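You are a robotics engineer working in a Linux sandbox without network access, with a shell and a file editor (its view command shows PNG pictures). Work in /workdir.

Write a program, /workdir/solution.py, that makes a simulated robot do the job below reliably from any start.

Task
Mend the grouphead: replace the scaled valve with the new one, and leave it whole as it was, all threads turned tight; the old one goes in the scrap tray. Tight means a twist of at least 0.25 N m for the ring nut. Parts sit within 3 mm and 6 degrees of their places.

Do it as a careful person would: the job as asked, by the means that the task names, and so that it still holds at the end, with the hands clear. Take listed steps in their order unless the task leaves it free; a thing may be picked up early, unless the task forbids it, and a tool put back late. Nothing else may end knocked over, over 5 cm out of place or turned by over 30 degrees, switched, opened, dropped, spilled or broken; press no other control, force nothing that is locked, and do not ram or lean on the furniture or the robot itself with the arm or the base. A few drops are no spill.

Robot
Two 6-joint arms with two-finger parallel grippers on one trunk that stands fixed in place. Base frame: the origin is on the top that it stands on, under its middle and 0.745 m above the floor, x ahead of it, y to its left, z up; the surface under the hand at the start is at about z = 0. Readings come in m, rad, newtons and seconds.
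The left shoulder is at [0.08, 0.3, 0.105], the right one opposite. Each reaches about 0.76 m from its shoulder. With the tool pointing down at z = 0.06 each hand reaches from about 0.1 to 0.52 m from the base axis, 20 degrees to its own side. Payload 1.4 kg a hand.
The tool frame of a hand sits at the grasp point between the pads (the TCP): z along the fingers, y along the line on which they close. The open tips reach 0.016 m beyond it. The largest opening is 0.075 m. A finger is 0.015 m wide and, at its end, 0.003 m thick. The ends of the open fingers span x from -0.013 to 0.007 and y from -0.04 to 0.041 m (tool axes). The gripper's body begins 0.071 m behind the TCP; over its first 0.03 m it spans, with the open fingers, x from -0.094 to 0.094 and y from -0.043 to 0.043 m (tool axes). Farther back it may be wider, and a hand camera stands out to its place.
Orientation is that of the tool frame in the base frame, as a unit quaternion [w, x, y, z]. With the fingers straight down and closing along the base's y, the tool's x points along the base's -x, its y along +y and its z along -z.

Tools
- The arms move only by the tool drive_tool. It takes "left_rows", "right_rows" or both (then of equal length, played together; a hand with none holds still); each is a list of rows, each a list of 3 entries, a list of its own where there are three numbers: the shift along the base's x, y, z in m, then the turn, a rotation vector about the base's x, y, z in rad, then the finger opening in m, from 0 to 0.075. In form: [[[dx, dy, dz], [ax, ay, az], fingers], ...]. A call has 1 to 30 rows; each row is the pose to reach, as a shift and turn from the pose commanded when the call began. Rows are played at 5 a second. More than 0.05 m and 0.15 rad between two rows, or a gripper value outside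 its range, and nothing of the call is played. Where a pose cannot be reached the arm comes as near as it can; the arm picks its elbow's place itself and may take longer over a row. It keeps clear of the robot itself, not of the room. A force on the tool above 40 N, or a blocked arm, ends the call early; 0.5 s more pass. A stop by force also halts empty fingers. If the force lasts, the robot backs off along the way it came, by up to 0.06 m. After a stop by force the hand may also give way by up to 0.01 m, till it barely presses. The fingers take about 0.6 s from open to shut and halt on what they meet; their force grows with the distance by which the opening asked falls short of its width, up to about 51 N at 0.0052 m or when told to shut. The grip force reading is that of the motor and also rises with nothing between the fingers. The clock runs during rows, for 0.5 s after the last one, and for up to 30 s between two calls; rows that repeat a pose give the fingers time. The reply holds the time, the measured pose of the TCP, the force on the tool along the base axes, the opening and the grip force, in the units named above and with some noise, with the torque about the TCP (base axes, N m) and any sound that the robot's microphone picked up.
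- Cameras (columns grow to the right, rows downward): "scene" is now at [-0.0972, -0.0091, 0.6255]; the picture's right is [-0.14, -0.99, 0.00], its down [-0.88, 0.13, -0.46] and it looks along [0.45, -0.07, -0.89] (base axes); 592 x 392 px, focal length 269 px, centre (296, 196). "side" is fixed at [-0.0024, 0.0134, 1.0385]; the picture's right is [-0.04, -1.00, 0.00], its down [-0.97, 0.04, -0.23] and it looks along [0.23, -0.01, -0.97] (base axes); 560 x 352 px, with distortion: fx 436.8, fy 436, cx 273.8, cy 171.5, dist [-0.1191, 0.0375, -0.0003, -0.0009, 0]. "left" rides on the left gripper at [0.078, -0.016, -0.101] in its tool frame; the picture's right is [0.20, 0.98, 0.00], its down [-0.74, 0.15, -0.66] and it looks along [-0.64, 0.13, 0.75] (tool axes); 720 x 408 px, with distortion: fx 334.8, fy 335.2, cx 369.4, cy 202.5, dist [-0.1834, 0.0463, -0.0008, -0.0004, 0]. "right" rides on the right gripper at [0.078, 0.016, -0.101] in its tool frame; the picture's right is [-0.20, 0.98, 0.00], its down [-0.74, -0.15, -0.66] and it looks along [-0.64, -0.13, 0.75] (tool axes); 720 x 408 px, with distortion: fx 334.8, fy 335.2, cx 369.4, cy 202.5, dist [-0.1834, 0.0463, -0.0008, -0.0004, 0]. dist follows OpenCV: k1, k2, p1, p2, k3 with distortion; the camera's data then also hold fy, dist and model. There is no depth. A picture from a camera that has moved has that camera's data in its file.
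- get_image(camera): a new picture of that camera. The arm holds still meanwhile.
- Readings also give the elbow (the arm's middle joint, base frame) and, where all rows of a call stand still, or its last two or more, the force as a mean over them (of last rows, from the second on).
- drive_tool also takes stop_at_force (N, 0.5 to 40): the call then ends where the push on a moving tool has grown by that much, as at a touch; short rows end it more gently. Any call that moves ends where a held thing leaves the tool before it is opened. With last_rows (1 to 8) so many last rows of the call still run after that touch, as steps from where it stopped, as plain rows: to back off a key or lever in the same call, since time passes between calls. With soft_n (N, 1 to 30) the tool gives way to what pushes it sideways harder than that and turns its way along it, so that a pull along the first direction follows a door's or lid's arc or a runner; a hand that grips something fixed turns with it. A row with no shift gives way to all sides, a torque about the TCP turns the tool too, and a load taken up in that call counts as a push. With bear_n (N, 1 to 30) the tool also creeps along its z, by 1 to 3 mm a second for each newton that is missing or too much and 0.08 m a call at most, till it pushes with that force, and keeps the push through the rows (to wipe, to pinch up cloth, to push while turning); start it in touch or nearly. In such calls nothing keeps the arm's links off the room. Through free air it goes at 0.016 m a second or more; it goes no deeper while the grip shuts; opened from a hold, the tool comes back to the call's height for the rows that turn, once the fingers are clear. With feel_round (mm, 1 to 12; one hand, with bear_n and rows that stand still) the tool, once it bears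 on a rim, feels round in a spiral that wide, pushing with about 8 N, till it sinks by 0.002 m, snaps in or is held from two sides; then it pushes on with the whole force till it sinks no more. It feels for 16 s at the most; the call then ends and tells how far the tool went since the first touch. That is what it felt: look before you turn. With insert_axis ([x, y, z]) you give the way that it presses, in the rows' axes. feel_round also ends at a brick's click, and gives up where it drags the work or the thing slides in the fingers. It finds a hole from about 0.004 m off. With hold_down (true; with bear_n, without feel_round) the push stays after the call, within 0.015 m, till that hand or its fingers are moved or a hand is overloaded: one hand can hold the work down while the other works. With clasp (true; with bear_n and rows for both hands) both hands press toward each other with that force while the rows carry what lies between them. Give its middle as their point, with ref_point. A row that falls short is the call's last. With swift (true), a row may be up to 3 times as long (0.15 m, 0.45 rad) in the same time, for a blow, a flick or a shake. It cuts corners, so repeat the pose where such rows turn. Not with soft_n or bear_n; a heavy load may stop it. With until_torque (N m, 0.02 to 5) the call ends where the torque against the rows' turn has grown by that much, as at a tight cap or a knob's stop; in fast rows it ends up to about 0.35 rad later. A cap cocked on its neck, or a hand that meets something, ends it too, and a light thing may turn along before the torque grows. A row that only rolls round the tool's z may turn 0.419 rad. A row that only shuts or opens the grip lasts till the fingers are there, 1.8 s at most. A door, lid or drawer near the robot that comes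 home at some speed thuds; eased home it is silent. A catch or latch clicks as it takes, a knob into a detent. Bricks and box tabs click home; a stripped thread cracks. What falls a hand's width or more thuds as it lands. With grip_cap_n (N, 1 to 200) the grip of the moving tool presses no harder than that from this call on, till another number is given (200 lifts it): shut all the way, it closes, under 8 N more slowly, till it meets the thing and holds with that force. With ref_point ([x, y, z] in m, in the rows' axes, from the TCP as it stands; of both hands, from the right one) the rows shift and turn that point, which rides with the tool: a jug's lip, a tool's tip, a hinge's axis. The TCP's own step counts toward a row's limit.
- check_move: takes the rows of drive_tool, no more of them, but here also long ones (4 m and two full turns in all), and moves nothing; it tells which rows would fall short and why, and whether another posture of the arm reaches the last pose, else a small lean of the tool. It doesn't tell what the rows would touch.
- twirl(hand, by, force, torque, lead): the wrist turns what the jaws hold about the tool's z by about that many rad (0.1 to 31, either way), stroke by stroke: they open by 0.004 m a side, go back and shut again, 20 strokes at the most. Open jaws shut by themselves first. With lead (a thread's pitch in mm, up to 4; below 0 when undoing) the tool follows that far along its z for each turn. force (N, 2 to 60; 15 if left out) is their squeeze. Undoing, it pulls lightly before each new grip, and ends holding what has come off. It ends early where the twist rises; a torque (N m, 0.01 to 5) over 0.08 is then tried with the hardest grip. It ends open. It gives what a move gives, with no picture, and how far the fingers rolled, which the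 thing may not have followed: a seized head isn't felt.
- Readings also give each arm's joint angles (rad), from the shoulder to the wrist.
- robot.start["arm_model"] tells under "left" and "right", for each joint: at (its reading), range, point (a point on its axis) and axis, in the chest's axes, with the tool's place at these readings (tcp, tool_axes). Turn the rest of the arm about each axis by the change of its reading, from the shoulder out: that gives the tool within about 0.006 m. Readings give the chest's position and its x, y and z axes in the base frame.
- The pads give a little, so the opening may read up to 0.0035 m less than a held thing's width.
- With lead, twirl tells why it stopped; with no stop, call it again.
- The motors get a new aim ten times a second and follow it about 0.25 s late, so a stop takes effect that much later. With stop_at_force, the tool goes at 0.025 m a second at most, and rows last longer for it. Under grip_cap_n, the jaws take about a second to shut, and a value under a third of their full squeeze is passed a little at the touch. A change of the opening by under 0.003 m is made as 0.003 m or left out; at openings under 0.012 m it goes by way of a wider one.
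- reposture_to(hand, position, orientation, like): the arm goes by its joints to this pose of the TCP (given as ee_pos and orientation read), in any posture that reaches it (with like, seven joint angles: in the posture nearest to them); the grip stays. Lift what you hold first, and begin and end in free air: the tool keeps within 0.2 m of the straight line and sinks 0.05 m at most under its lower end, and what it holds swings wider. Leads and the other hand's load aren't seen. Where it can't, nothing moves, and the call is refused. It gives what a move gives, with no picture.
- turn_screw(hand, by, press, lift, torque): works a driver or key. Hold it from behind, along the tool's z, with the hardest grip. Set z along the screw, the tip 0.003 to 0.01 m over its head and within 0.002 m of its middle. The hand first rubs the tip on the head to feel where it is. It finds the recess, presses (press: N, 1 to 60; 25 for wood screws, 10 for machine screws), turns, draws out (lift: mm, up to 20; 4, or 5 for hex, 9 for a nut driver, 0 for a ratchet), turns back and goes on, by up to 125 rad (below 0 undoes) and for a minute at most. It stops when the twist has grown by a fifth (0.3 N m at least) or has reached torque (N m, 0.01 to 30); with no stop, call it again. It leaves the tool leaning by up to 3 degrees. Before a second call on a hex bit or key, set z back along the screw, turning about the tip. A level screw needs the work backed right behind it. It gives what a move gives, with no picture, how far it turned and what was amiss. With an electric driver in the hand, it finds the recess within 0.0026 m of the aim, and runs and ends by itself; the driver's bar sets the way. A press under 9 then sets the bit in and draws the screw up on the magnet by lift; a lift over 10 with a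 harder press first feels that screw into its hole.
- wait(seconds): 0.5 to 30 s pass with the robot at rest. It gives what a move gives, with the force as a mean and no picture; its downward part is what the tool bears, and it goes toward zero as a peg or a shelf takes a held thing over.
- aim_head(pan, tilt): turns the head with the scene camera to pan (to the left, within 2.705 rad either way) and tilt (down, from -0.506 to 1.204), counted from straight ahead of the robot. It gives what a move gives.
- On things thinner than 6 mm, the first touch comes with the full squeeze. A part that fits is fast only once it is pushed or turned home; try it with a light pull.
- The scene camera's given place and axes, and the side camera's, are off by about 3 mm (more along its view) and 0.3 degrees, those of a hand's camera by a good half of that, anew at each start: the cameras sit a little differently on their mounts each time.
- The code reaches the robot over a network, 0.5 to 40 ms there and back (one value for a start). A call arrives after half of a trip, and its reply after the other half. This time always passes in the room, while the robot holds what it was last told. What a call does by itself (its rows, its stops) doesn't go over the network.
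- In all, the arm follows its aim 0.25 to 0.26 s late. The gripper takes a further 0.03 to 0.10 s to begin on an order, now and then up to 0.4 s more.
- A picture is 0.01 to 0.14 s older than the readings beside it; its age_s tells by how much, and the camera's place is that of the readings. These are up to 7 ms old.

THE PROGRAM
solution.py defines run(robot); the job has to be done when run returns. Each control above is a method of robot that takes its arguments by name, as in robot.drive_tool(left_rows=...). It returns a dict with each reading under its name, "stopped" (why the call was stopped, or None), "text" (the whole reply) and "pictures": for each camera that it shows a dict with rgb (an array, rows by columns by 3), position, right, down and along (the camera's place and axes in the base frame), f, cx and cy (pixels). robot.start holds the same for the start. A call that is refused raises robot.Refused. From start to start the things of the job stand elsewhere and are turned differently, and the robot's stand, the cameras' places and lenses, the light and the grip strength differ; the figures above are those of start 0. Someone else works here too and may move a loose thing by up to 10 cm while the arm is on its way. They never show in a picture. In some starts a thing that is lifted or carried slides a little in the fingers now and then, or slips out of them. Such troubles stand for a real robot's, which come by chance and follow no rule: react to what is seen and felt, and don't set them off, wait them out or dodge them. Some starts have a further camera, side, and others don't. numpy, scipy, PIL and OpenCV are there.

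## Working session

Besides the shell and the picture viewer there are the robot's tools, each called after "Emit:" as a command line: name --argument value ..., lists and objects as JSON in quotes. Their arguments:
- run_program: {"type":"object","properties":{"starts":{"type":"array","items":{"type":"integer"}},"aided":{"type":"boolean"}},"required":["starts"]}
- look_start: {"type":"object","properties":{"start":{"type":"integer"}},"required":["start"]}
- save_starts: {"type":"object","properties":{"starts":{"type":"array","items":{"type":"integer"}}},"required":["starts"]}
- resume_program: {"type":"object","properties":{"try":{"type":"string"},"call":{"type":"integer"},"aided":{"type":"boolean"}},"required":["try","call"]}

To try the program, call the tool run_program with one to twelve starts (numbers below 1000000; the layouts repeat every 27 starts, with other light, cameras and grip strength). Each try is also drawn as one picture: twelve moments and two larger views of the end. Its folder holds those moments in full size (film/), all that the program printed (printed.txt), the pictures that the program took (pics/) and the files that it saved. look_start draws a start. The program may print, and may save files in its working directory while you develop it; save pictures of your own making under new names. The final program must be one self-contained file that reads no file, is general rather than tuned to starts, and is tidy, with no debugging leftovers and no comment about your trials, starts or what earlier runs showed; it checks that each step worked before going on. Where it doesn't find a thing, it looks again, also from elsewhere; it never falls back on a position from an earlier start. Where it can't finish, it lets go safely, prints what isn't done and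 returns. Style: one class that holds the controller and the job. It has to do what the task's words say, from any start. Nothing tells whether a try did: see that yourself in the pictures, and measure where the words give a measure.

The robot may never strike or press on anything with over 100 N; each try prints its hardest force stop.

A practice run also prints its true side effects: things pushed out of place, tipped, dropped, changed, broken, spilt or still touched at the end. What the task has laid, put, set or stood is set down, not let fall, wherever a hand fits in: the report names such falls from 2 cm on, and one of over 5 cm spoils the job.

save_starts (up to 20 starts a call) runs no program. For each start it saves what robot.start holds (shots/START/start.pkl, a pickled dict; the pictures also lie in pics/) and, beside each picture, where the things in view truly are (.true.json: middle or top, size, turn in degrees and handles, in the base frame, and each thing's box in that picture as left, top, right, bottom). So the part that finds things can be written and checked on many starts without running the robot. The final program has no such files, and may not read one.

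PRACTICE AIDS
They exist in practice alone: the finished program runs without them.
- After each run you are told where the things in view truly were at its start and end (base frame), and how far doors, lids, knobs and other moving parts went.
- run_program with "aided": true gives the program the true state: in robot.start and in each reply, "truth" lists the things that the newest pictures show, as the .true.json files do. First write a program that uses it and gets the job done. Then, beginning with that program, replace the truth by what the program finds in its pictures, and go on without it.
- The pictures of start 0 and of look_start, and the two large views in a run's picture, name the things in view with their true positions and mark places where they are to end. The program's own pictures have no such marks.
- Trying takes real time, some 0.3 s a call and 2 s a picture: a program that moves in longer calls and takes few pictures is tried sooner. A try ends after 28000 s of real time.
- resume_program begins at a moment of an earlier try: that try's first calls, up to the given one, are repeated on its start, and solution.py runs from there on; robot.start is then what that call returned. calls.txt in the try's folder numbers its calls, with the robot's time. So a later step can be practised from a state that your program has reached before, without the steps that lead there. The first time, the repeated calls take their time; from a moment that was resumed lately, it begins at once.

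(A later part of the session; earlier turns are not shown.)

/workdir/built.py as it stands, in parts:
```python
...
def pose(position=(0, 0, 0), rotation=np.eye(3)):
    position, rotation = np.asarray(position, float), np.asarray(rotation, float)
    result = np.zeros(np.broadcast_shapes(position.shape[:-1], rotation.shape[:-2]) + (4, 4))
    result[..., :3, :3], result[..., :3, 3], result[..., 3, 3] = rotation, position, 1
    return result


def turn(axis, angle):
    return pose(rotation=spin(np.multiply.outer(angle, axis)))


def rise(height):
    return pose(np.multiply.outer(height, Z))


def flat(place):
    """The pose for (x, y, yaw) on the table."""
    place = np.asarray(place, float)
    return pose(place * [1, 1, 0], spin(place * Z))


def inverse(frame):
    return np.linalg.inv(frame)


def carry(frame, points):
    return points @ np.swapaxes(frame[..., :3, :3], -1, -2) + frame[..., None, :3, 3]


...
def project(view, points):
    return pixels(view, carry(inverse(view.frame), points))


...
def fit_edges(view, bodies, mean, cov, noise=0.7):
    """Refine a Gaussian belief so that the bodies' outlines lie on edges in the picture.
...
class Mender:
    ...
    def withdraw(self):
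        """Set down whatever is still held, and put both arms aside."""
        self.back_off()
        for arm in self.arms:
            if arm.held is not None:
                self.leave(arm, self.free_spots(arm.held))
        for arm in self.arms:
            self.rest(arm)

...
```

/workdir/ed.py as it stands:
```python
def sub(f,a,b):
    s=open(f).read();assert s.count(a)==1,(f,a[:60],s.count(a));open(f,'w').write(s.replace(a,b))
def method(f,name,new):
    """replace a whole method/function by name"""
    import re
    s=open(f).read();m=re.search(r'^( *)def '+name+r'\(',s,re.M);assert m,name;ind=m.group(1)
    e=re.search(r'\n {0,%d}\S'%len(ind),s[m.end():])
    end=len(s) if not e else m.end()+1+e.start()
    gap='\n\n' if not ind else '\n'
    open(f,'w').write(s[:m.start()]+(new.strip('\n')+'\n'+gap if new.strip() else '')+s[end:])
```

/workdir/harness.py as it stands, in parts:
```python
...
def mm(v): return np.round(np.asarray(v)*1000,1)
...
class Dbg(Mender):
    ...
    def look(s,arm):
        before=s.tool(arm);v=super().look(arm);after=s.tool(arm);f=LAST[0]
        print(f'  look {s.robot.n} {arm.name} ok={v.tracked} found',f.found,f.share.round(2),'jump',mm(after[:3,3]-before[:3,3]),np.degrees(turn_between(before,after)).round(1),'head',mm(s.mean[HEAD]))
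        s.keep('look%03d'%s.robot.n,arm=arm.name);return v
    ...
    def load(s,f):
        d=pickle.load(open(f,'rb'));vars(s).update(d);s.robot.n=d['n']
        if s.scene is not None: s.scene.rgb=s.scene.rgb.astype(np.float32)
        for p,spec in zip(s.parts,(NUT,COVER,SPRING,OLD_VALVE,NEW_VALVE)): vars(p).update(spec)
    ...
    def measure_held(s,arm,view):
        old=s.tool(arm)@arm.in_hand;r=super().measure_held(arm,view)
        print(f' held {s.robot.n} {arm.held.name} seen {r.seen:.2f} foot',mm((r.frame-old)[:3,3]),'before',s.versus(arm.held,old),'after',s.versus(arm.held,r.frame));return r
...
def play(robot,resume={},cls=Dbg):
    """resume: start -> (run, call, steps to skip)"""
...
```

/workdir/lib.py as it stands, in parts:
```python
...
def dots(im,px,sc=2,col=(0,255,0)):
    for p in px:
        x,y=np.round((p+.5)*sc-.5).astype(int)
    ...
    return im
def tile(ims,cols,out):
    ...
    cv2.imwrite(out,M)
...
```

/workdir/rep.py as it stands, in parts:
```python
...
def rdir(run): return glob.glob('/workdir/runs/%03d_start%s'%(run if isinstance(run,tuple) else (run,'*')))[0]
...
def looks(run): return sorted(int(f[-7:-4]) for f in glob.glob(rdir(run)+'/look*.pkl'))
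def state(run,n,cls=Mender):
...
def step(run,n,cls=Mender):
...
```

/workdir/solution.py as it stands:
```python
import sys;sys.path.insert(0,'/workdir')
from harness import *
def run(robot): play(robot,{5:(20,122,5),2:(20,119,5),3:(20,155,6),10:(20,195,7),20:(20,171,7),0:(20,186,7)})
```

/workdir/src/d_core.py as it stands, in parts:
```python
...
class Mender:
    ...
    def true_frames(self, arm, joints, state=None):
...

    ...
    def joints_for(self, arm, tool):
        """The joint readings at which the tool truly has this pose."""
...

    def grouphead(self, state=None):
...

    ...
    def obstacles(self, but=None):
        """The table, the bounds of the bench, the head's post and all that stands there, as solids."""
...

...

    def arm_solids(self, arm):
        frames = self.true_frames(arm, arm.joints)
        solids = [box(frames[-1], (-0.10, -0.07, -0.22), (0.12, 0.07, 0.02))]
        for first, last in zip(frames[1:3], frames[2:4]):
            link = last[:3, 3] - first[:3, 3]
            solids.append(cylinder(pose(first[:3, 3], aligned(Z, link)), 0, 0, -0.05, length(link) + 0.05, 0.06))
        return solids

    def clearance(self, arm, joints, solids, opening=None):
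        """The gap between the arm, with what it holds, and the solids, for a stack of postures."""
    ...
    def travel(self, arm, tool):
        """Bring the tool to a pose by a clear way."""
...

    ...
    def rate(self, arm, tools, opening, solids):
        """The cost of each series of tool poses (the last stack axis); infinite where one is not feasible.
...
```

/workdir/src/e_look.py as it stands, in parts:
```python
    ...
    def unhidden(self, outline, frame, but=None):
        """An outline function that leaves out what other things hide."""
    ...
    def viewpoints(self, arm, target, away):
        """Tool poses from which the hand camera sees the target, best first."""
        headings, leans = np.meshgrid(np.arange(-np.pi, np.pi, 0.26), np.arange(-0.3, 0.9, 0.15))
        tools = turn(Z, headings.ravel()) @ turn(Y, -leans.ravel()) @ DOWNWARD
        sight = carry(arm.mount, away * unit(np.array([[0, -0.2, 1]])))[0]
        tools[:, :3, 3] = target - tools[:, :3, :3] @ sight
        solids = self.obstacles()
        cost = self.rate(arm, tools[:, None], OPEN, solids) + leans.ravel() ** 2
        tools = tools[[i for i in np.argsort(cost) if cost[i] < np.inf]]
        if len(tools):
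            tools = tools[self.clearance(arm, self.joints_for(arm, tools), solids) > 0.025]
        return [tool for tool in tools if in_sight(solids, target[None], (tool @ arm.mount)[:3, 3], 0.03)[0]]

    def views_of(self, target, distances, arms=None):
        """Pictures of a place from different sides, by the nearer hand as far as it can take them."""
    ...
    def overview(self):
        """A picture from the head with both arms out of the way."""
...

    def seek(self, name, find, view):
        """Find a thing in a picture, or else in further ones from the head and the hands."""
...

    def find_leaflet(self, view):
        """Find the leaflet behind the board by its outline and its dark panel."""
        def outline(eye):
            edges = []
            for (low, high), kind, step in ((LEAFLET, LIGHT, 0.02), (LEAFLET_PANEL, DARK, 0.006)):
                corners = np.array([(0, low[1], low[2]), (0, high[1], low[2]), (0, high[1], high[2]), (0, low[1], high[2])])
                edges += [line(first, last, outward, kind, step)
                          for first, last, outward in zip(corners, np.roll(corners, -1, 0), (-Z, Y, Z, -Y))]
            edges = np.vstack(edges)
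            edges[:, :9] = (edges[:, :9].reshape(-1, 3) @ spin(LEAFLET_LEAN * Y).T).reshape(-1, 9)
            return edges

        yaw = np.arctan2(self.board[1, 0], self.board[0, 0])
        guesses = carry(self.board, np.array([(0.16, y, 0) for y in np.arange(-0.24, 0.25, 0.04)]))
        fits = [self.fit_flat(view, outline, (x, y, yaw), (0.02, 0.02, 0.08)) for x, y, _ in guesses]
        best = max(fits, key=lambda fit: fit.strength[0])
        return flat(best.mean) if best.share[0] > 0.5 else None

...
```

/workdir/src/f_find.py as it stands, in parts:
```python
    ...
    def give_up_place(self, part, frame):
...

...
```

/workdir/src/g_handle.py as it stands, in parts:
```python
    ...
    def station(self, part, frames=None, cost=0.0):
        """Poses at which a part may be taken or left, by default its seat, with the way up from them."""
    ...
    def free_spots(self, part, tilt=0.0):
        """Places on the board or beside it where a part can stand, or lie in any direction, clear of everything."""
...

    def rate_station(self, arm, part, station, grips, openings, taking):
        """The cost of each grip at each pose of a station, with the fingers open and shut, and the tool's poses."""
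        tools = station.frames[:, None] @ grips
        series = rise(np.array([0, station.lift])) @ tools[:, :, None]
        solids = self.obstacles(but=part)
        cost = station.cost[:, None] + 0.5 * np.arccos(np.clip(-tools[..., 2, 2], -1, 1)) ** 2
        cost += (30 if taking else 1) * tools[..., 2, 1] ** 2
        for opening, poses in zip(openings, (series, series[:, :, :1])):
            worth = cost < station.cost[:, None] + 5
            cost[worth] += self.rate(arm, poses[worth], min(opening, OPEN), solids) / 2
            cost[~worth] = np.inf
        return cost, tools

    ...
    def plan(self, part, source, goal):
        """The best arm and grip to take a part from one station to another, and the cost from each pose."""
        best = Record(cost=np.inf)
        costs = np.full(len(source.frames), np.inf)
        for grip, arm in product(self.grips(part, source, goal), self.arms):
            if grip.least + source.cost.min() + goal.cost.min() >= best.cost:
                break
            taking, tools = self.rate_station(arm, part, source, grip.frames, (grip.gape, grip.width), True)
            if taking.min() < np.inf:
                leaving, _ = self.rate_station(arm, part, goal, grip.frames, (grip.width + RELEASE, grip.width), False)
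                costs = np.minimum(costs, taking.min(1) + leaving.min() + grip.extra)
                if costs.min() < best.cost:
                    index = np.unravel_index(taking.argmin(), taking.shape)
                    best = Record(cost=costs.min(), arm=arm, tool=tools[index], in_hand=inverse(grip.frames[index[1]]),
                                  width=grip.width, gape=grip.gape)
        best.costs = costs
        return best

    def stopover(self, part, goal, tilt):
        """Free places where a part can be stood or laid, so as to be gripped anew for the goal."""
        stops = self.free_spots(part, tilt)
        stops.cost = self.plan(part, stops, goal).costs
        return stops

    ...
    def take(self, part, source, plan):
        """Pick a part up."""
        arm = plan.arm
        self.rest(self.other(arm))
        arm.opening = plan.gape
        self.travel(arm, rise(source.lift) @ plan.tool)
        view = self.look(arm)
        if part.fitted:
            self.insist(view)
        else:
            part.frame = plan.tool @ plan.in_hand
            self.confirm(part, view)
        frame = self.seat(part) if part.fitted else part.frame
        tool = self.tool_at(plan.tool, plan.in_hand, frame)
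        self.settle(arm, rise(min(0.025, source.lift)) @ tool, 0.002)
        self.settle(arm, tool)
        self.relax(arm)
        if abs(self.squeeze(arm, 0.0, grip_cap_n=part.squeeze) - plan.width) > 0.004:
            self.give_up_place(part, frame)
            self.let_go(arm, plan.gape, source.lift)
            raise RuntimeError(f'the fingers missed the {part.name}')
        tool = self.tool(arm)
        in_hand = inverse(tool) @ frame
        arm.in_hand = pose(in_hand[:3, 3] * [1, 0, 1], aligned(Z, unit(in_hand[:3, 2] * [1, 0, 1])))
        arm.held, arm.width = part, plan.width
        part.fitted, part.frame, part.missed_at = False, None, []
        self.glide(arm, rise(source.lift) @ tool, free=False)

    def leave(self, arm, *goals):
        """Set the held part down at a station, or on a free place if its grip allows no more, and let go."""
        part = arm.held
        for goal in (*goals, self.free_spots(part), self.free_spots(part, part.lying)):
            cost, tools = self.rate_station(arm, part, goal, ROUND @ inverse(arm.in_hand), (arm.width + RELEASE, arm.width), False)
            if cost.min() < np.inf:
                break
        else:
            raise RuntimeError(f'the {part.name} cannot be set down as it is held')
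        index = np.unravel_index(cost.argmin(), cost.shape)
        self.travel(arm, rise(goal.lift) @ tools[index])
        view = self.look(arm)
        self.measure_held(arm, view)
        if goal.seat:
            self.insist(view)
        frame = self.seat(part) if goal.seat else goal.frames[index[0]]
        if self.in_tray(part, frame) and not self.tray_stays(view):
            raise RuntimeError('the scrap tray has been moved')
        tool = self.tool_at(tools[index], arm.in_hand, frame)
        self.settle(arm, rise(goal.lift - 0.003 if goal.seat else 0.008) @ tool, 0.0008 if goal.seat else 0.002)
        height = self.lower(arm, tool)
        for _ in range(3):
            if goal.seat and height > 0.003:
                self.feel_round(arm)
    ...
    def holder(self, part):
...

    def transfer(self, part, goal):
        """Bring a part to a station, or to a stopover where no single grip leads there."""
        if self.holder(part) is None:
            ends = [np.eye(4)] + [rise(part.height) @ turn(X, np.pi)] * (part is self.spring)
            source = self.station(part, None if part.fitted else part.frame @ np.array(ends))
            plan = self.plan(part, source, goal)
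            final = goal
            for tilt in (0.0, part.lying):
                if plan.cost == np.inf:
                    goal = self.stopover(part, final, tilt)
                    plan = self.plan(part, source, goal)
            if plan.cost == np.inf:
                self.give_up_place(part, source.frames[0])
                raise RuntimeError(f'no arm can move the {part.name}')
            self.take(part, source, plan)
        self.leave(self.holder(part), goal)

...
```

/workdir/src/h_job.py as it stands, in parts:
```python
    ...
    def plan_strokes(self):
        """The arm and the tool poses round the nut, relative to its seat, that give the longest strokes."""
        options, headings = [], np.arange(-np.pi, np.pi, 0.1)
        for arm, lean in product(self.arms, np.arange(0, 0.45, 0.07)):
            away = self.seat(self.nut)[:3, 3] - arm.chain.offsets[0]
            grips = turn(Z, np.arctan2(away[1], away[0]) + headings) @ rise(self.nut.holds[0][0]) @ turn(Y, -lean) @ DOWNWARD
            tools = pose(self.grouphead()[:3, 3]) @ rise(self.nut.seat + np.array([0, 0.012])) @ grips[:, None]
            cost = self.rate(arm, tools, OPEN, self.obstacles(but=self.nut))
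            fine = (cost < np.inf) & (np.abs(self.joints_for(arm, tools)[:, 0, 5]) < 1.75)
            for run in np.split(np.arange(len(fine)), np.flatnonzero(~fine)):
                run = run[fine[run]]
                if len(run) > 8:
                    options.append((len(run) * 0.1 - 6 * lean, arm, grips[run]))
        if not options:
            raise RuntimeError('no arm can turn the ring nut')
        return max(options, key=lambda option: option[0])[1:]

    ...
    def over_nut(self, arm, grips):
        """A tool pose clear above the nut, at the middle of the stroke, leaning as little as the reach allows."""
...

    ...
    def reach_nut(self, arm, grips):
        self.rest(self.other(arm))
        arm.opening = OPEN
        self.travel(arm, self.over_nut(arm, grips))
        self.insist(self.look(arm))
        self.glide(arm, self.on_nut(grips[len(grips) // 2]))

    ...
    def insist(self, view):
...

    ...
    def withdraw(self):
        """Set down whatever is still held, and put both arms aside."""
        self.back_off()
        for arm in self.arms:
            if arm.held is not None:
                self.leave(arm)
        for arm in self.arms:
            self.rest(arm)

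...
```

```bash
cd /workdir; python - <<'E'
from ed import *
f='src/d_core.py'
sub(f,"""    def arm_solids(self, arm):
        frames = self.true_frames(arm, arm.joints)
""","""    def surroundings(self, arm, but=None):
        \"\"\"What an arm has to keep clear of while the other one waits aside.\"\"\"
        other = self.other(arm)
        return self.obstacles(but) + self.arm_solids(other, self.joints_for(other, self.aside(other)))

    def arm_solids(self, arm, joints=None):
        frames = self.true_frames(arm, arm.joints if joints is None else joints)
""")
method(f,'rest','''
    def aside(self, arm):
        """The tool pose in which an arm is clear of the work and of the head camera's view."""
        shoulder = arm.chain.offsets[0] * [1, 1, 0]
        headings = np.sign(shoulder[1]) * np.arange(0.7, -0.05, -0.1)
        tools = pose(shoulder) @ turn(Z, headings) @ pose([0.23, 0, 0.15]) @ DOWNWARD
        gaps = self.clearance(arm, self.joints_for(arm, tools), self.obstacles(), OPEN)
        return tools[np.minimum(gaps, 0.04).argmax()]

    def rest(self, arm):
        if not arm.resting:
            self.travel(arm, self.aside(arm))
            arm.resting = True
''')
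sub('src/e_look.py',"""        solids = self.obstacles()
        cost = self.rate(""","""        solids = self.surroundings(arm)
        cost = self.rate(""")
f='src/g_handle.py'
sub(f,"def rate_station(self, arm, part, station, grips, openings, taking):","def rate_station(self, arm, station, grips, openings, solids, taking):")
sub(f,"""        solids = self.obstacles(but=part)
        cost = station""","""        cost = station""")
sub(f,"""        for grip, arm in product(self.grips(part, source, goal), self.arms):
""","""        around = [self.surroundings(arm, but=part) for arm in self.arms]
        for grip, (arm, solids) in product(self.grips(part, source, goal), zip(self.arms, around)):
""")
sub(f,"self.rate_station(arm, part, source, grip.frames, (grip.gape, grip.width), True)","self.rate_station(arm, source, grip.frames, (grip.gape, grip.width), solids, True)")
sub(f,"self.rate_station(arm, part, goal, grip.frames, (grip.width + RELEASE, grip.width), False)","self.rate_station(arm, goal, grip.frames, (grip.width + RELEASE, grip.width), solids, False)")
method(f,'stopover','''
    def destinations(self, part, goal):
        """The goal, then free places from which a new grip leads there, then any free places."""
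        yield goal
        for tilt in (0.0, part.lying):
            stops = self.free_spots(part, tilt)
            stops.cost = self.plan(part, stops, goal).costs
            yield stops
        for tilt in (0.0, part.lying):
            yield self.free_spots(part, tilt)
''')
sub(f,"""    def leave(self, arm, *goals):
        \"\"\"Set the held part down at a station, or on a free place if its grip allows no more, and let go.\"\"\"
        part = arm.held
        for goal in (*goals, self.free_spots(part), self.free_spots(part, part.lying)):
            cost, tools = self.rate_station(arm, part, goal, ROUND @ inverse(arm.in_hand), (arm.width + RELEASE, arm.width), False)
""","""    def leave(self, arm, wanted):
        \"\"\"Set the held part down at a station, or on a free place if its grip allows no more, and let go.\"\"\"
        part, grips, solids = arm.held, ROUND @ inverse(arm.in_hand), self.surroundings(arm)
        for goal in self.destinations(part, wanted):
            cost, tools = self.rate_station(arm, goal, grips, (arm.width + RELEASE, arm.width), solids, False)
""")
method(f,'transfer','''
    def transfer(self, part, wanted):
        """Bring a part to a station, or on its way where no single grip leads there."""
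        if self.holder(part) is not None:
            return self.leave(self.holder(part), wanted)
        ends = [np.eye(4)] + [rise(part.height) @ turn(X, np.pi)] * (part is self.spring)
        source = self.station(part, None if part.fitted else part.frame @ np.array(ends))
        for goal in self.destinations(part, wanted):
            plan = self.plan(part, source, goal)
            if plan.cost < np.inf:
                self.take(part, source, plan)
                return self.leave(plan.arm, goal)
        self.give_up_place(part, source.frames[0])
        raise RuntimeError(f'no arm can move the {part.name}')
''')
sub('src/h_job.py',"self.leave(arm)","self.leave(arm, self.free_spots(arm.held))")
sub('src/h_job.py',"OPEN, self.obstacles(but=self.nut))","OPEN, self.surroundings(arm, but=self.nut))")
E
cat > t.py <<'E'
from rep import *
m=step((21,5),146,Dbg);p=m.new_valve
src=m.station(p,p.frame)
for g in m.destinations(p,m.station(p)):
    if m.plan(p,src,g).cost<np.inf: break
ims=[]
for n in (150,200):
    m,arm,v=state((21,5),n);im=bgr(v,1.5)
    for ed,fr in((m.board_edges,m.board),(m.grouphead_edges,m.grouphead())):
        e=m.unhidden(ed,fr)((inverse(fr)@v.frame)[:3,3]);dots(im,project(v,carry(fr,e[:,:3])),1.5)
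    ims.append(im)
tile(ims,1,'tmp/a.png')
E
python t.py; grep -A7 "look 200" runs/021_start5/dbg.txt
```

```text
 plan new valve none 3.0s
 plan new valve: left cost 0.90 lean 10 pitch 10 gape 0.044 inhand [10.4  0.  57.1] 0.8s
 plan new valve none 2.6s
 plan new valve: left cost 3.57 lean 71 pitch 28 gape 0.044 inhand [48.8  0.  29.2] 9.0s
 plan new valve: right cost 8.30 lean 129 pitch 31 gape 0.044 inhand [25.7  0.  -8.3] 4.7s
  look 200 left ok=True found [ 0. 31.] [0.   0.67] jump [-0.9 -0.2 -1. ] [ 0.2  0.1 -0.2] head [ 0.1 -0.   0.7]
 held 200 new valve seen 0.84 foot [ 1.4 -0.9  0.1] before err [ 3.  -1.9  0.1] tilt 1/1 after err [ 3.6 -2.   0.1] tilt 2/1
  settle 204 n=4 miss [ 0.5  0.2 -0.2]
 lower 213 new valve n=9 miss [ 2.5 -1.8  0.6] F [-1.8, 1.0, 1.5]
  look 218 left ok=True found [ 0. 27.] [0.   0.64] jump [-0.1  0.3 -0.5] [ 0.3 -0.2 -0.1] head [ 0.2 -0.   0.3]
 on_stack 218 new valve views 1 merit 0.91 [ 0.1  0.1 -0.1] err [ 0.2  0.1 -0.1] tilt 0/0
== step 218 put_in valve spring
 plan valve spring: left cost 0.52 lean 10 pitch 10 gape 0.052 inhand [ 6.8  0.  37.4] 0.3s
```

View /workdir/tmp/a.png

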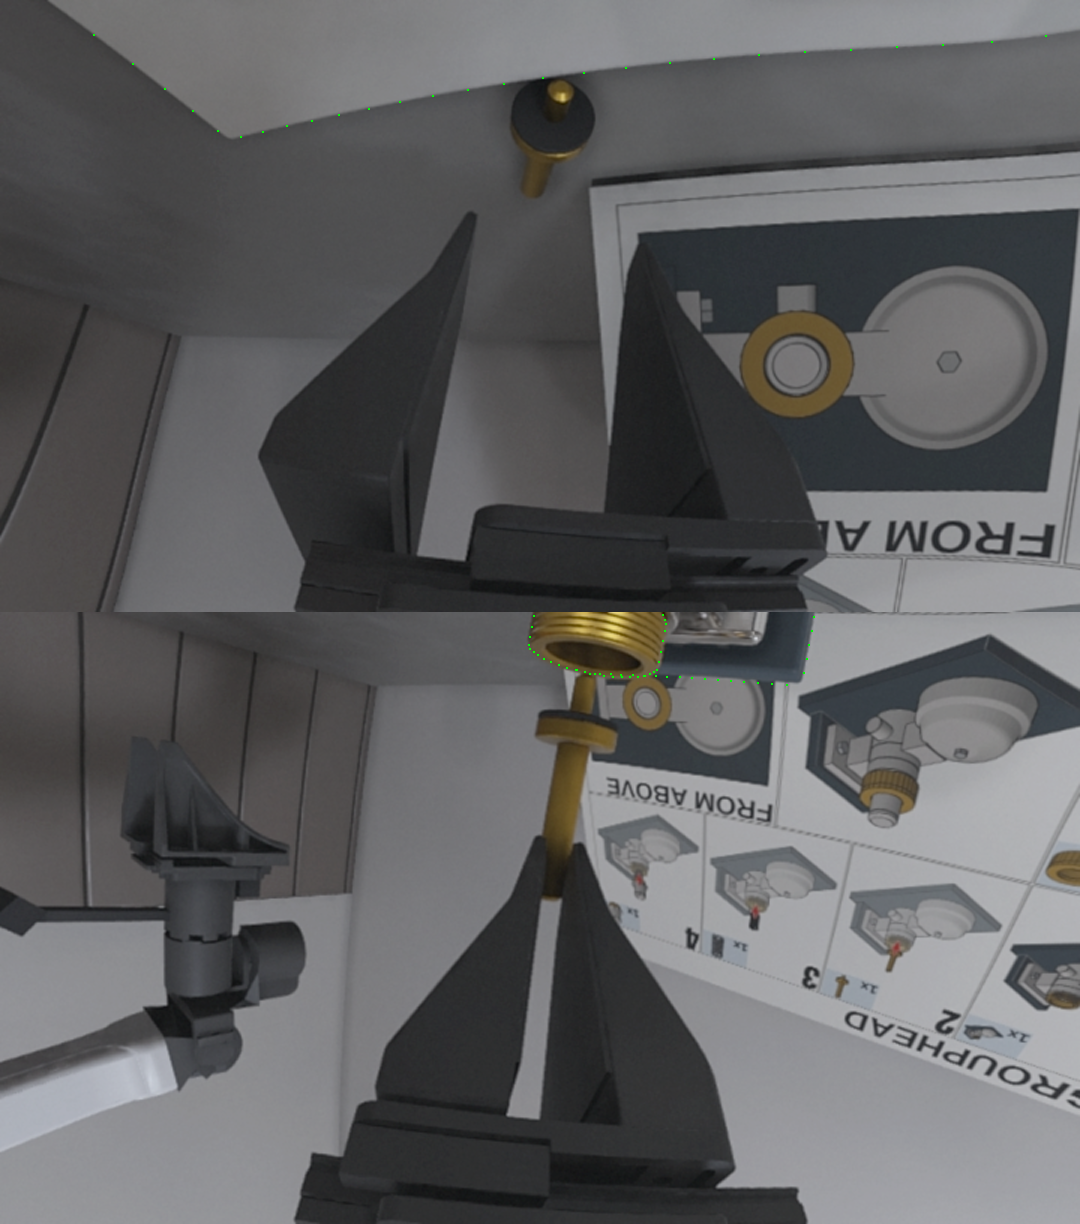

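```bash
cd /workdir; python - <<'E'
from ed import *
f='src/g_handle.py'
sub(f,"""        cost += (30 if taking else 1) * tools[..., 2, 1] ** 2
""","""        cost += (30 if taking else 1) * tools[..., 2, 1] ** 2 + 2 * np.maximum((tools @ arm.mount)[..., 2, 2] + 0.45, 0) ** 2
""")
sub(f,"""        self.travel(arm, rise(source.lift) @ plan.tool)
        view = self.look(arm)
        if part.fitted:
            self.insist(view)
        else:
""","""        view = self.arrive(arm, rise(source.lift) @ plan.tool, source.seat)
        if not source.seat:
""")
sub(f,"""        self.travel(arm, rise(goal.lift) @ tools[index])
        view = self.look(arm)
        self.measure_held(arm, view)
        if goal.seat:
            self.insist(view)
""","""        view = self.arrive(arm, rise(goal.lift) @ tools[index], goal.seat)
        self.measure_held(arm, view)
""")
f='src/h_job.py'
sub(f,"""        self.travel(arm, self.over_nut(arm, grips))
        self.insist(self.look(arm))
""","""        self.arrive(arm, self.over_nut(arm, grips), True)
""")
method(f,'insist','')
sub('src/e_look.py',"""    def find_leaflet(""","""    def find_grouphead(self, view):
        \"\"\"Find how far the grouphead has been shifted and turned on the board.\"\"\"
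        fits = [fit_edges(view, [(lambda s: inverse(view.frame) @ self.grouphead(s), self.grouphead_edges)],
                          np.r_[np.zeros(HEAD.start), x, y, yaw], np.diag(np.r_[np.zeros(HEAD.start), 0.02, 0.02, 0.2] ** 2))
                for x, y, yaw in product(np.arange(-0.1, 0.11, 0.04), np.arange(-0.1, 0.11, 0.04), (-0.3, 0.3))]
        best = max(fits, key=lambda fit: fit.strength[0])
        return best.mean[HEAD] if best.share[0] > 0.5 else None

    def sees_grouphead(self, arm):
        return any(view.tracked for view in self.views_of(self.grouphead()[:3, 3] + 0.1 * Z, (0.26, 0.22), [arm]))

    def arrive(self, arm, tool, at_grouphead):
        \"\"\"Travel to a pose and look. If the grouphead matters and is not recognised, check it from elsewhere.\"\"\"
        self.travel(arm, tool)
        view = self.look(arm)
        if view.tracked or not at_grouphead:
            return view
        if self.sees_grouphead(arm):
            self.travel(arm, tool)
            return self.look(arm)
        self.mean[HEAD] = self.seek('grouphead', self.find_grouphead, self.overview())
        self.cov[HEAD, HEAD] += np.diag([0.005, 0.005, 0.04]) ** 2
        self.sees_grouphead(arm)
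        raise RuntimeError('the grouphead is not where it was')

    def find_leaflet(""")
sub('src/e_look.py',"""        fits = [fit_edges(view, [(lambda s: inverse(view.frame) @ self.grouphead(s), self.grouphead_edges)],
                          np.r_[np.zeros(HEAD.start), x, y, yaw], np.diag(np.r_[np.zeros(HEAD.start), 0.02, 0.02, 0.2] ** 2))
                for x, y, yaw in product(np.arange(-0.1, 0.11, 0.04), np.arange(-0.1, 0.11, 0.04), (-0.3, 0.3))]
        best = max(fits, key=lambda fit: fit.strength[0])
        return best.mean[HEAD] if best.share[0] > 0.5 else None
""","""        body, shifts = (lambda s: inverse(view.frame) @ self.board @ flat(s), self.grouphead_edges), np.arange(-0.1, 0.11, 0.04)
        fits = [fit_edges(view, [body], np.array(guess), np.diag([0.02, 0.02, 0.2]) ** 2)
                for guess in product(shifts, shifts, (-0.3, 0.3))]
        best = max(fits, key=lambda fit: fit.strength[0])
        return best.mean if best.share[0] > 0.5 else None
""")
open('solution.py','w').write('''import sys;sys.path.insert(0,'/workdir')
from harness import *
def run(robot): play(robot)
''')
E
cat > t.py <<'E'
from rep import *
m=step((21,5),146,Dbg);p=m.new_valve
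src=m.station(p,p.frame)
for g in m.destinations(p,m.station(p)):
    if m.plan(p,src,g).cost<np.inf: break
for S in (0,3,10):
  m,arm,v=state((20,S),[n for n in looks((20,S)) if 12<n<18 and pickle.load(open(rdir((20,S))+f'/look{n:03d}.pkl','rb'))['arm']=='scene'][0])
  m.board=m.board@flat([0.03,-0.05,0.1]);t=time.time();r=m.find_grouphead(v);print(mm((flat([0.03,-0.05,0.1])@flat(r))[:2,3]),r,time.time()-t)
E
python t.py
```

```text
 plan new valve none 2.7s
 plan new valve: left cost 0.90 lean 10 pitch 10 gape 0.044 inhand [10.4  0.  57.1] 1.0s
 plan new valve none 2.7s
 plan new valve: right cost 4.49 lean 57 pitch 42 gape 0.044 inhand [45.2  0.  42.2] 15.9s
 plan new valve: right cost 9.37 lean 129 pitch 31 gape 0.044 inhand [25.7  0.  -8.3] 4.7s
[0.4 0.1] [-0.0244  0.0528 -0.0981] 9.648986339569092
[-0.3  0.2] [-0.0251  0.053  -0.0967] 10.4708411693573
[ 0.3 -0.1] [-0.0246  0.0526 -0.0986] 8.922796726226807
```

Emit:
run_program --starts '[48,51,52,53,29,45,30,40,37,47,50,27]' --aided true

```text
start 48: the program ran to its end; ended at 853 s after 433 calls; force stops 0; side effects: none; picture: runs/022_start48/film.png
truly, at the start (base frame, m): new valve middle [0.38, -0.194, 0.009], turned 76.0 degrees; valve cover middle [0.35, 0.125, 0.108], turned -90.0 degrees; ring nut middle [0.35, 0.125, 0.096], turned -90.0 degrees; scrap tray top [0.28, -0.04, 0.016], turned 90.0 degrees; spare grouphead middle [0.328, 0.125, 0.055], turned -90.0 degrees; white parts board middle [0.335, 0.125, 0.014], turned -90.0 degrees; grouphead leaflet middle [0.608, 0.232, 0.133], turned -92.0 degrees; scrap tray middle [0.28, -0.04, 0.023], turned -90.0 degrees
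truly, at the end (base frame, m): new valve middle [0.35, 0.125, 0.091], turned -172.0 degrees; valve cover middle [0.35, 0.125, 0.108], turned -84.0 degrees; ring nut middle [0.35, 0.125, 0.096], turned -60.0 degrees; scaled valve middle [0.283, -0.04, 0.025], turned -134.0 degrees; scrap tray top [0.28, -0.04, 0.016], turned 90.0 degrees; scrap tray middle [0.28, -0.04, 0.023], turned -90.0 degrees; spare grouphead middle [0.327, 0.125, 0.055], turned -90.0 degrees; white parts board middle [0.335, 0.125, 0.014], turned -90.0 degrees; grouphead leaflet middle [0.608, 0.232, 0.133], turned -92.0 degrees
Mishap: the new valve slipped out of the fingers
Mishap: the new valve is no longer where it was
Mishap: the valve cover slipped out of the fingers
The grouphead is mended.

start 51: the program ran to its end; ended at 508 s after 256 calls; force stops 0; side effects: none; picture: runs/022_start51/film.png
truly, at the start (base frame, m): new valve middle [0.36, -0.067, 0.021], turned 159.0 degrees; valve cover middle [0.3, 0.075, 0.108], turned -90.0 degrees; ring nut middle [0.3, 0.075, 0.096], turned -90.0 degrees; scrap tray top [0.23, -0.09, 0.016], turned 90.0 degrees; grouphead leaflet middle [0.531, 0.112, 0.133], turned -88.0 degrees; spare grouphead middle [0.278, 0.075, 0.055], turned -90.0 degrees; white parts board middle [0.285, 0.075, 0.014], turned -90.0 degrees; scrap tray middle [0.23, -0.09, 0.023], turned -90.0 degrees
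truly, at the end (base frame, m): new valve middle [0.225, -0.245, 0.009], turned 90.0 degrees; valve spring middle [0.284, 0.196, 0.031], turned -68.0 degrees; valve cover middle [0.364, 0.275, 0.035], turned -48.0 degrees; ring nut middle [0.244, 0.275, 0.022], turned 108.0 degrees; scaled valve middle [0.232, -0.09, 0.025], turned -137.0 degrees; scrap tray top [0.23, -0.09, 0.016], turned 90.0 degrees; scrap tray middle [0.23, -0.09, 0.023], turned -90.0 degrees; spare grouphead middle [0.277, 0.075, 0.055], turned -90.0 degrees; white parts board middle [0.285, 0.075, 0.014], turned -90.0 degrees; grouphead leaflet middle [0.531, 0.112, 0.133], turned -88.0 degrees
Mishap: the new valve slipped out of the fingers
Mishap: the fingers missed the new valve
Mishap: the new valve slipped out of the fingers
Mishap: the new valve slipped out of the fingers
Not done: fit the new valve; fit the valve spring; fit the valve cover; fit the ring nut; tighten the ring nut

start 52: the program ran to its end; ended at 593 s after 303 calls; force stops 0; side effects: none; picture: runs/022_start52/film.png
truly, at the start (base frame, m): new valve middle [0.411, -0.141, 0.017], turned 78.0 degrees; valve cover middle [0.3, 0.075, 0.108], turned -90.0 degrees; ring nut middle [0.3, 0.075, 0.096], turned -90.0 degrees; scrap tray top [0.23, -0.09, 0.016], turned 90.0 degrees; grouphead leaflet middle [0.531, 0.218, 0.133], turned -90.0 degrees; spare grouphead middle [0.278, 0.075, 0.055], turned -90.0 degrees; white parts board middle [0.285, 0.075, 0.014], turned -90.0 degrees; scrap tray middle [0.23, -0.09, 0.023], turned -90.0 degrees
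truly, at the end (base frame, m): new valve middle [0.25, -0.235, 0.009], turned 48.0 degrees; valve spring middle [0.285, 0.195, 0.031], turned -79.0 degrees; valve cover middle [0.365, 0.275, 0.035], turned -59.0 degrees; ring nut middle [0.245, 0.275, 0.022], turned 118.0 degrees; scaled valve middle [0.233, -0.087, 0.025], turned -141.0 degrees; scrap tray top [0.23, -0.09, 0.016], turned 90.0 degrees; scrap tray middle [0.23, -0.09, 0.023], turned -90.0 degrees; grouphead leaflet middle [0.531, 0.218, 0.133], turned -90.0 degrees; spare grouphead middle [0.278, 0.076, 0.055], turned -90.0 degrees; white parts board middle [0.285, 0.075, 0.014], turned -90.0 degrees
Mishap: the fingers missed the new valve
Mishap: the new valve does not go down
Mishap: the new valve does not go down
Mishap: the new valve does not go down
Not done: fit the new valve; fit the valve spring; fit the valve cover; fit the ring nut; tighten the ring nut

start 53: the program ran to its end; ended at 732 s after 396 calls; force stops 0; side effects: none; picture: runs/022_start53/film.png
truly, at the start (base frame, m): new valve middle [0.251, -0.321, 0.009], turned -28.0 degrees; valve cover middle [0.3, 0.025, 0.108], turned -90.0 degrees; ring nut middle [0.3, 0.025, 0.096], turned -90.0 degrees; scrap tray top [0.247, -0.131, 0.016], turned 72.0 degrees; scrap tray middle [0.247, -0.131, 0.023], turned -108.0 degrees; grouphead leaflet middle [0.55, 0.096, 0.133], turned -94.0 degrees; spare grouphead middle [0.278, 0.025, 0.055], turned -90.0 degrees; white parts board middle [0.285, 0.025, 0.014], turned -90.0 degrees
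truly, at the end (base frame, m): new valve middle [0.3, 0.024, 0.091], turned -129.0 degrees; valve cover middle [0.299, 0.025, 0.108], turned -91.0 degrees; ring nut middle [0.3, 0.025, 0.096], turned 83.0 degrees; scaled valve middle [0.246, -0.128, 0.025], turned 62.0 degrees; scrap tray top [0.247, -0.131, 0.016], turned 72.0 degrees; scrap tray middle [0.247, -0.131, 0.023], turned -108.0 degrees; spare grouphead middle [0.277, 0.025, 0.055], turned -90.0 degrees; white parts board middle [0.285, 0.025, 0.014], turned -90.0 degrees
Mishap: the new valve does not go down
Mishap: the ring nut slipped out of the fingers
The grouphead is mended.

start 29: the program ran to its end; ended at 801 s after 450 calls; force stops 0; side effects: none; picture: runs/022_start29/film.png
truly, at the start (base frame, m): new valve middle [0.41, -0.05, 0.017], turned -146.0 degrees; valve cover middle [0.3, 0.125, 0.108], turned -90.0 degrees; ring nut middle [0.3, 0.125, 0.096], turned -90.0 degrees; scrap tray top [0.256, -0.009, 0.016], turned 88.0 degrees; grouphead leaflet middle [0.544, 0.22, 0.133], turned -85.0 degrees; spare grouphead middle [0.278, 0.125, 0.055], turned -90.0 degrees; white parts board middle [0.285, 0.125, 0.014], turned -90.0 degrees; scrap tray middle [0.256, -0.009, 0.023], turned -92.0 degrees
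truly, at the end (base frame, m): new valve middle [0.299, 0.125, 0.091], turned 105.0 degrees; valve cover middle [0.3, 0.125, 0.108], turned -84.0 degrees; ring nut middle [0.3, 0.125, 0.096], turned 146.0 degrees; scaled valve middle [0.259, -0.005, 0.025], turned -111.0 degrees; scrap tray top [0.256, -0.009, 0.016], turned 88.0 degrees; spare grouphead middle [0.277, 0.125, 0.055], turned -90.0 degrees; white parts board middle [0.285, 0.125, 0.014], turned -90.0 degrees; scrap tray middle [0.256, -0.009, 0.023], turned -92.0 degrees; grouphead leaflet middle [0.544, 0.22, 0.133], turned -85.0 degrees
Mishap: the fingers missed the new valve
Mishap: the new valve slipped out of the fingers
The grouphead is mended.

start 45: the program ran to its end; ended at 615 s after 355 calls; force stops 0; side effects: none; picture: runs/022_start45/film.png
truly, at the start (base frame, m): new valve middle [0.414, -0.097, 0.031], turned 28.0 degrees; valve cover middle [0.3, 0.075, 0.108], turned -90.0 degrees; ring nut middle [0.3, 0.075, 0.096], turned -90.0 degrees; scrap tray top [0.252, -0.087, 0.016], turned 154.0 degrees; grouphead leaflet middle [0.549, 0.192, 0.133], turned -88.0 degrees; spare grouphead middle [0.278, 0.075, 0.055], turned -90.0 degrees; white parts board middle [0.285, 0.075, 0.014], turned -90.0 degrees; scrap tray middle [0.252, -0.087, 0.023], turned -26.0 degrees; teal parts board middle [0.37, 0.355, -0.176], turned -90.0 degrees
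truly, at the end (base frame, m): valve cover middle [0.299, 0.075, 0.108], turned -91.0 degrees; ring nut middle [0.3, 0.075, 0.096], turned 25.0 degrees; scaled valve middle [0.255, -0.087, 0.025], turned -109.0 degrees; scrap tray top [0.252, -0.087, 0.016], turned 154.0 degrees; scrap tray middle [0.252, -0.087, 0.023], turned -26.0 degrees; spare grouphead middle [0.277, 0.075, 0.055], turned -90.0 degrees; grouphead leaflet middle [0.549, 0.192, 0.133], turned -88.0 degrees; white parts board middle [0.285, 0.075, 0.014], turned -90.0 degrees; teal parts board middle [0.37, 0.355, -0.176], turned -90.0 degrees
The grouphead is mended.

start 30: the program ran to its end; ended at 658 s after 359 calls; force stops 0; side effects: none; picture: runs/022_start30/film.png
truly, at the start (base frame, m): new valve middle [0.394, 0.092, 0.043], turned 66.0 degrees; valve cover middle [0.3, 0.075, 0.108], turned -90.0 degrees; ring nut middle [0.3, 0.075, 0.096], turned -90.0 degrees; scrap tray top [0.23, -0.09, 0.016], turned 90.0 degrees; grouphead leaflet middle [0.571, 0.162, 0.133], turned -90.0 degrees; spare grouphead middle [0.278, 0.075, 0.055], turned -90.0 degrees; white parts board middle [0.285, 0.075, 0.014], turned -90.0 degrees; scrap tray middle [0.23, -0.09, 0.023], turned -90.0 degrees
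truly, at the end (base frame, m): new valve middle [0.299, 0.075, 0.091], turned 42.0 degrees; valve cover middle [0.3, 0.075, 0.108], turned -89.0 degrees; ring nut middle [0.3, 0.075, 0.096], turned 148.0 degrees; scaled valve middle [0.231, -0.09, 0.025], turned -139.0 degrees; scrap tray top [0.23, -0.09, 0.016], turned 90.0 degrees; scrap tray middle [0.23, -0.09, 0.023], turned -90.0 degrees; spare grouphead middle [0.277, 0.075, 0.055], turned -90.0 degrees; white parts board middle [0.285, 0.075, 0.014], turned -90.0 degrees; grouphead leaflet middle [0.571, 0.162, 0.133], turned -90.0 degrees
The grouphead is mended.

start 40: the program ran to its end; ended at 627 s after 362 calls; force stops 0; side effects: none; picture: runs/022_start40/film.png
truly, at the start (base frame, m): new valve middle [0.448, 0.049, 0.043], turned -37.0 degrees; valve cover middle [0.35, 0.125, 0.108], turned -90.0 degrees; ring nut middle [0.35, 0.125, 0.096], turned -90.0 degrees; scrap tray top [0.28, -0.04, 0.016], turned 90.0 degrees; spare grouphead middle [0.328, 0.125, 0.055], turned -90.0 degrees; white parts board middle [0.335, 0.125, 0.014], turned -90.0 degrees; grouphead leaflet middle [0.594, 0.137, 0.133], turned -92.0 degrees; scrap tray middle [0.28, -0.04, 0.023], turned -90.0 degrees
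truly, at the end (base frame, m): new valve middle [0.35, 0.125, 0.091], turned -39.0 degrees; valve cover middle [0.349, 0.125, 0.108], turned -80.0 degrees; ring nut middle [0.35, 0.125, 0.096], turned 83.0 degrees; scaled valve middle [0.277, -0.035, 0.025], turned -116.0 degrees; scrap tray top [0.28, -0.04, 0.016], turned 90.0 degrees; scrap tray middle [0.28, -0.04, 0.023], turned -90.0 degrees; spare grouphead middle [0.327, 0.125, 0.055], turned -90.0 degrees; white parts board middle [0.335, 0.125, 0.014], turned -90.0 degrees
The grouphead is mended.

start 37: the program ran to its end; ended at 823 s after 462 calls; force stops 0; side effects: none; picture: runs/022_start37/film.png
truly, at the start (base frame, m): new valve middle [0.358, -0.1, 0.043], turned -109.0 degrees; valve cover middle [0.35, 0.025, 0.108], turned -90.0 degrees; ring nut middle [0.35, 0.025, 0.096], turned -90.0 degrees; scrap tray top [0.28, -0.14, 0.016], turned 90.0 degrees; scrap tray middle [0.28, -0.14, 0.023], turned -90.0 degrees; spare grouphead middle [0.328, 0.025, 0.055], turned -90.0 degrees; grouphead leaflet middle [0.602, 0.086, 0.133], turned -93.0 degrees; white parts board middle [0.335, 0.025, 0.014], turned -90.0 degrees
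truly, at the end (base frame, m): new valve middle [0.35, 0.025, 0.091], turned -92.0 degrees; valve cover middle [0.35, 0.025, 0.108], turned -73.0 degrees; ring nut middle [0.35, 0.025, 0.096], turned -20.0 degrees; scaled valve middle [0.271, -0.141, 0.025], turned 10.0 degrees; scrap tray top [0.28, -0.14, 0.016], turned 90.0 degrees; scrap tray middle [0.28, -0.14, 0.023], turned -90.0 degrees; spare grouphead middle [0.328, 0.025, 0.055], turned -90.0 degrees; white parts board middle [0.335, 0.025, 0.014], turned -90.0 degrees
Mishap: the valve cover slipped out of the fingers
Mishap: the valve spring does not go down
Mishap: the valve cover slipped out of the fingers
The grouphead is mended.

start 47: the program ran to its end; ended at 694 s after 399 calls; force stops 0; side effects: none; picture: runs/022_start47/film.png
truly, at the start (base frame, m): new valve middle [0.38, -0.209, 0.043], turned -97.0 degrees; valve cover middle [0.35, 0.025, 0.108], turned -90.0 degrees; ring nut middle [0.35, 0.025, 0.096], turned -90.0 degrees; scrap tray top [0.328, -0.117, 0.016], turned -76.0 degrees; scrap tray middle [0.328, -0.117, 0.023], turned 104.0 degrees; spare grouphead middle [0.328, 0.025, 0.055], turned -90.0 degrees; white parts board middle [0.335, 0.025, 0.014], turned -90.0 degrees; grouphead leaflet middle [0.608, 0.036, 0.133], turned -88.0 degrees
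truly, at the end (base frame, m): new valve middle [0.349, 0.025, 0.091], turned -67.0 degrees; valve cover middle [0.35, 0.025, 0.108], turned -96.0 degrees; ring nut middle [0.35, 0.025, 0.096], turned 5.0 degrees; scaled valve middle [0.327, -0.121, 0.025], turned 115.0 degrees; scrap tray top [0.328, -0.117, 0.016], turned -76.0 degrees; scrap tray middle [0.328, -0.117, 0.023], turned 104.0 degrees; spare grouphead middle [0.328, 0.025, 0.055], turned -90.0 degrees; white parts board middle [0.335, 0.025, 0.014], turned -90.0 degrees
Mishap: the valve cover does not go down
The grouphead is mended.

start 50: the program ran to its end; ended at 919 s after 489 calls; force stops 0; side effects: none; picture: runs/022_start50/film.png
truly, at the start (base frame, m): new valve middle [0.367, -0.226, 0.043], turned 32.0 degrees; valve cover middle [0.35, -0.025, 0.108], turned -90.0 degrees; ring nut middle [0.35, -0.025, 0.096], turned -90.0 degrees; scrap tray top [0.28, -0.19, 0.016], turned 90.0 degrees; scrap tray middle [0.28, -0.19, 0.023], turned -90.0 degrees; spare grouphead middle [0.328, -0.025, 0.055], turned -90.0 degrees; white parts board middle [0.335, -0.025, 0.014], turned -90.0 degrees; grouphead leaflet middle [0.599, 0.065, 0.133], turned -90.0 degrees
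truly, at the end (base frame, m): new valve middle [0.35, -0.025, 0.091], turned 59.0 degrees; valve cover middle [0.35, -0.026, 0.108], turned -86.0 degrees; ring nut middle [0.35, -0.025, 0.096], turned 116.0 degrees; scaled valve middle [0.278, -0.208, 0.025], turned -149.0 degrees; scrap tray top [0.28, -0.19, 0.016], turned 90.0 degrees; scrap tray middle [0.28, -0.19, 0.023], turned -90.0 degrees; spare grouphead middle [0.328, -0.025, 0.055], turned -90.0 degrees; white parts board middle [0.335, -0.025, 0.014], turned -90.0 degrees
The grouphead is mended.

start 27: the program ran to its end; ended at 623 s after 348 calls; force stops 0; side effects: none; picture: runs/022_start27/film.png
truly, at the start (base frame, m): new valve middle [0.301, -0.079, 0.043], turned -7.0 degrees; valve cover middle [0.3, 0.125, 0.108], turned -90.0 degrees; ring nut middle [0.3, 0.125, 0.096], turned -90.0 degrees; scrap tray top [0.23, -0.04, 0.016], turned 90.0 degrees; grouphead leaflet middle [0.532, 0.165, 0.133], turned -90.0 degrees; spare grouphead middle [0.278, 0.125, 0.055], turned -90.0 degrees; white parts board middle [0.285, 0.125, 0.014], turned -90.0 degrees; scrap tray middle [0.23, -0.04, 0.023], turned -90.0 degrees
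truly, at the end (base frame, m): new valve middle [0.299, 0.125, 0.091], turned 7.0 degrees; valve cover middle [0.299, 0.125, 0.108], turned -93.0 degrees; ring nut middle [0.3, 0.125, 0.096], turned 86.0 degrees; scaled valve middle [0.23, -0.037, 0.025], turned 37.0 degrees; scrap tray top [0.23, -0.04, 0.016], turned 90.0 degrees; scrap tray middle [0.23, -0.04, 0.023], turned -90.0 degrees; spare grouphead middle [0.277, 0.125, 0.055], turned -90.0 degrees; white parts board middle [0.285, 0.125, 0.014], turned -90.0 degrees; grouphead leaflet middle [0.532, 0.165, 0.133], turned -90.0 degrees
The grouphead is mended.
```

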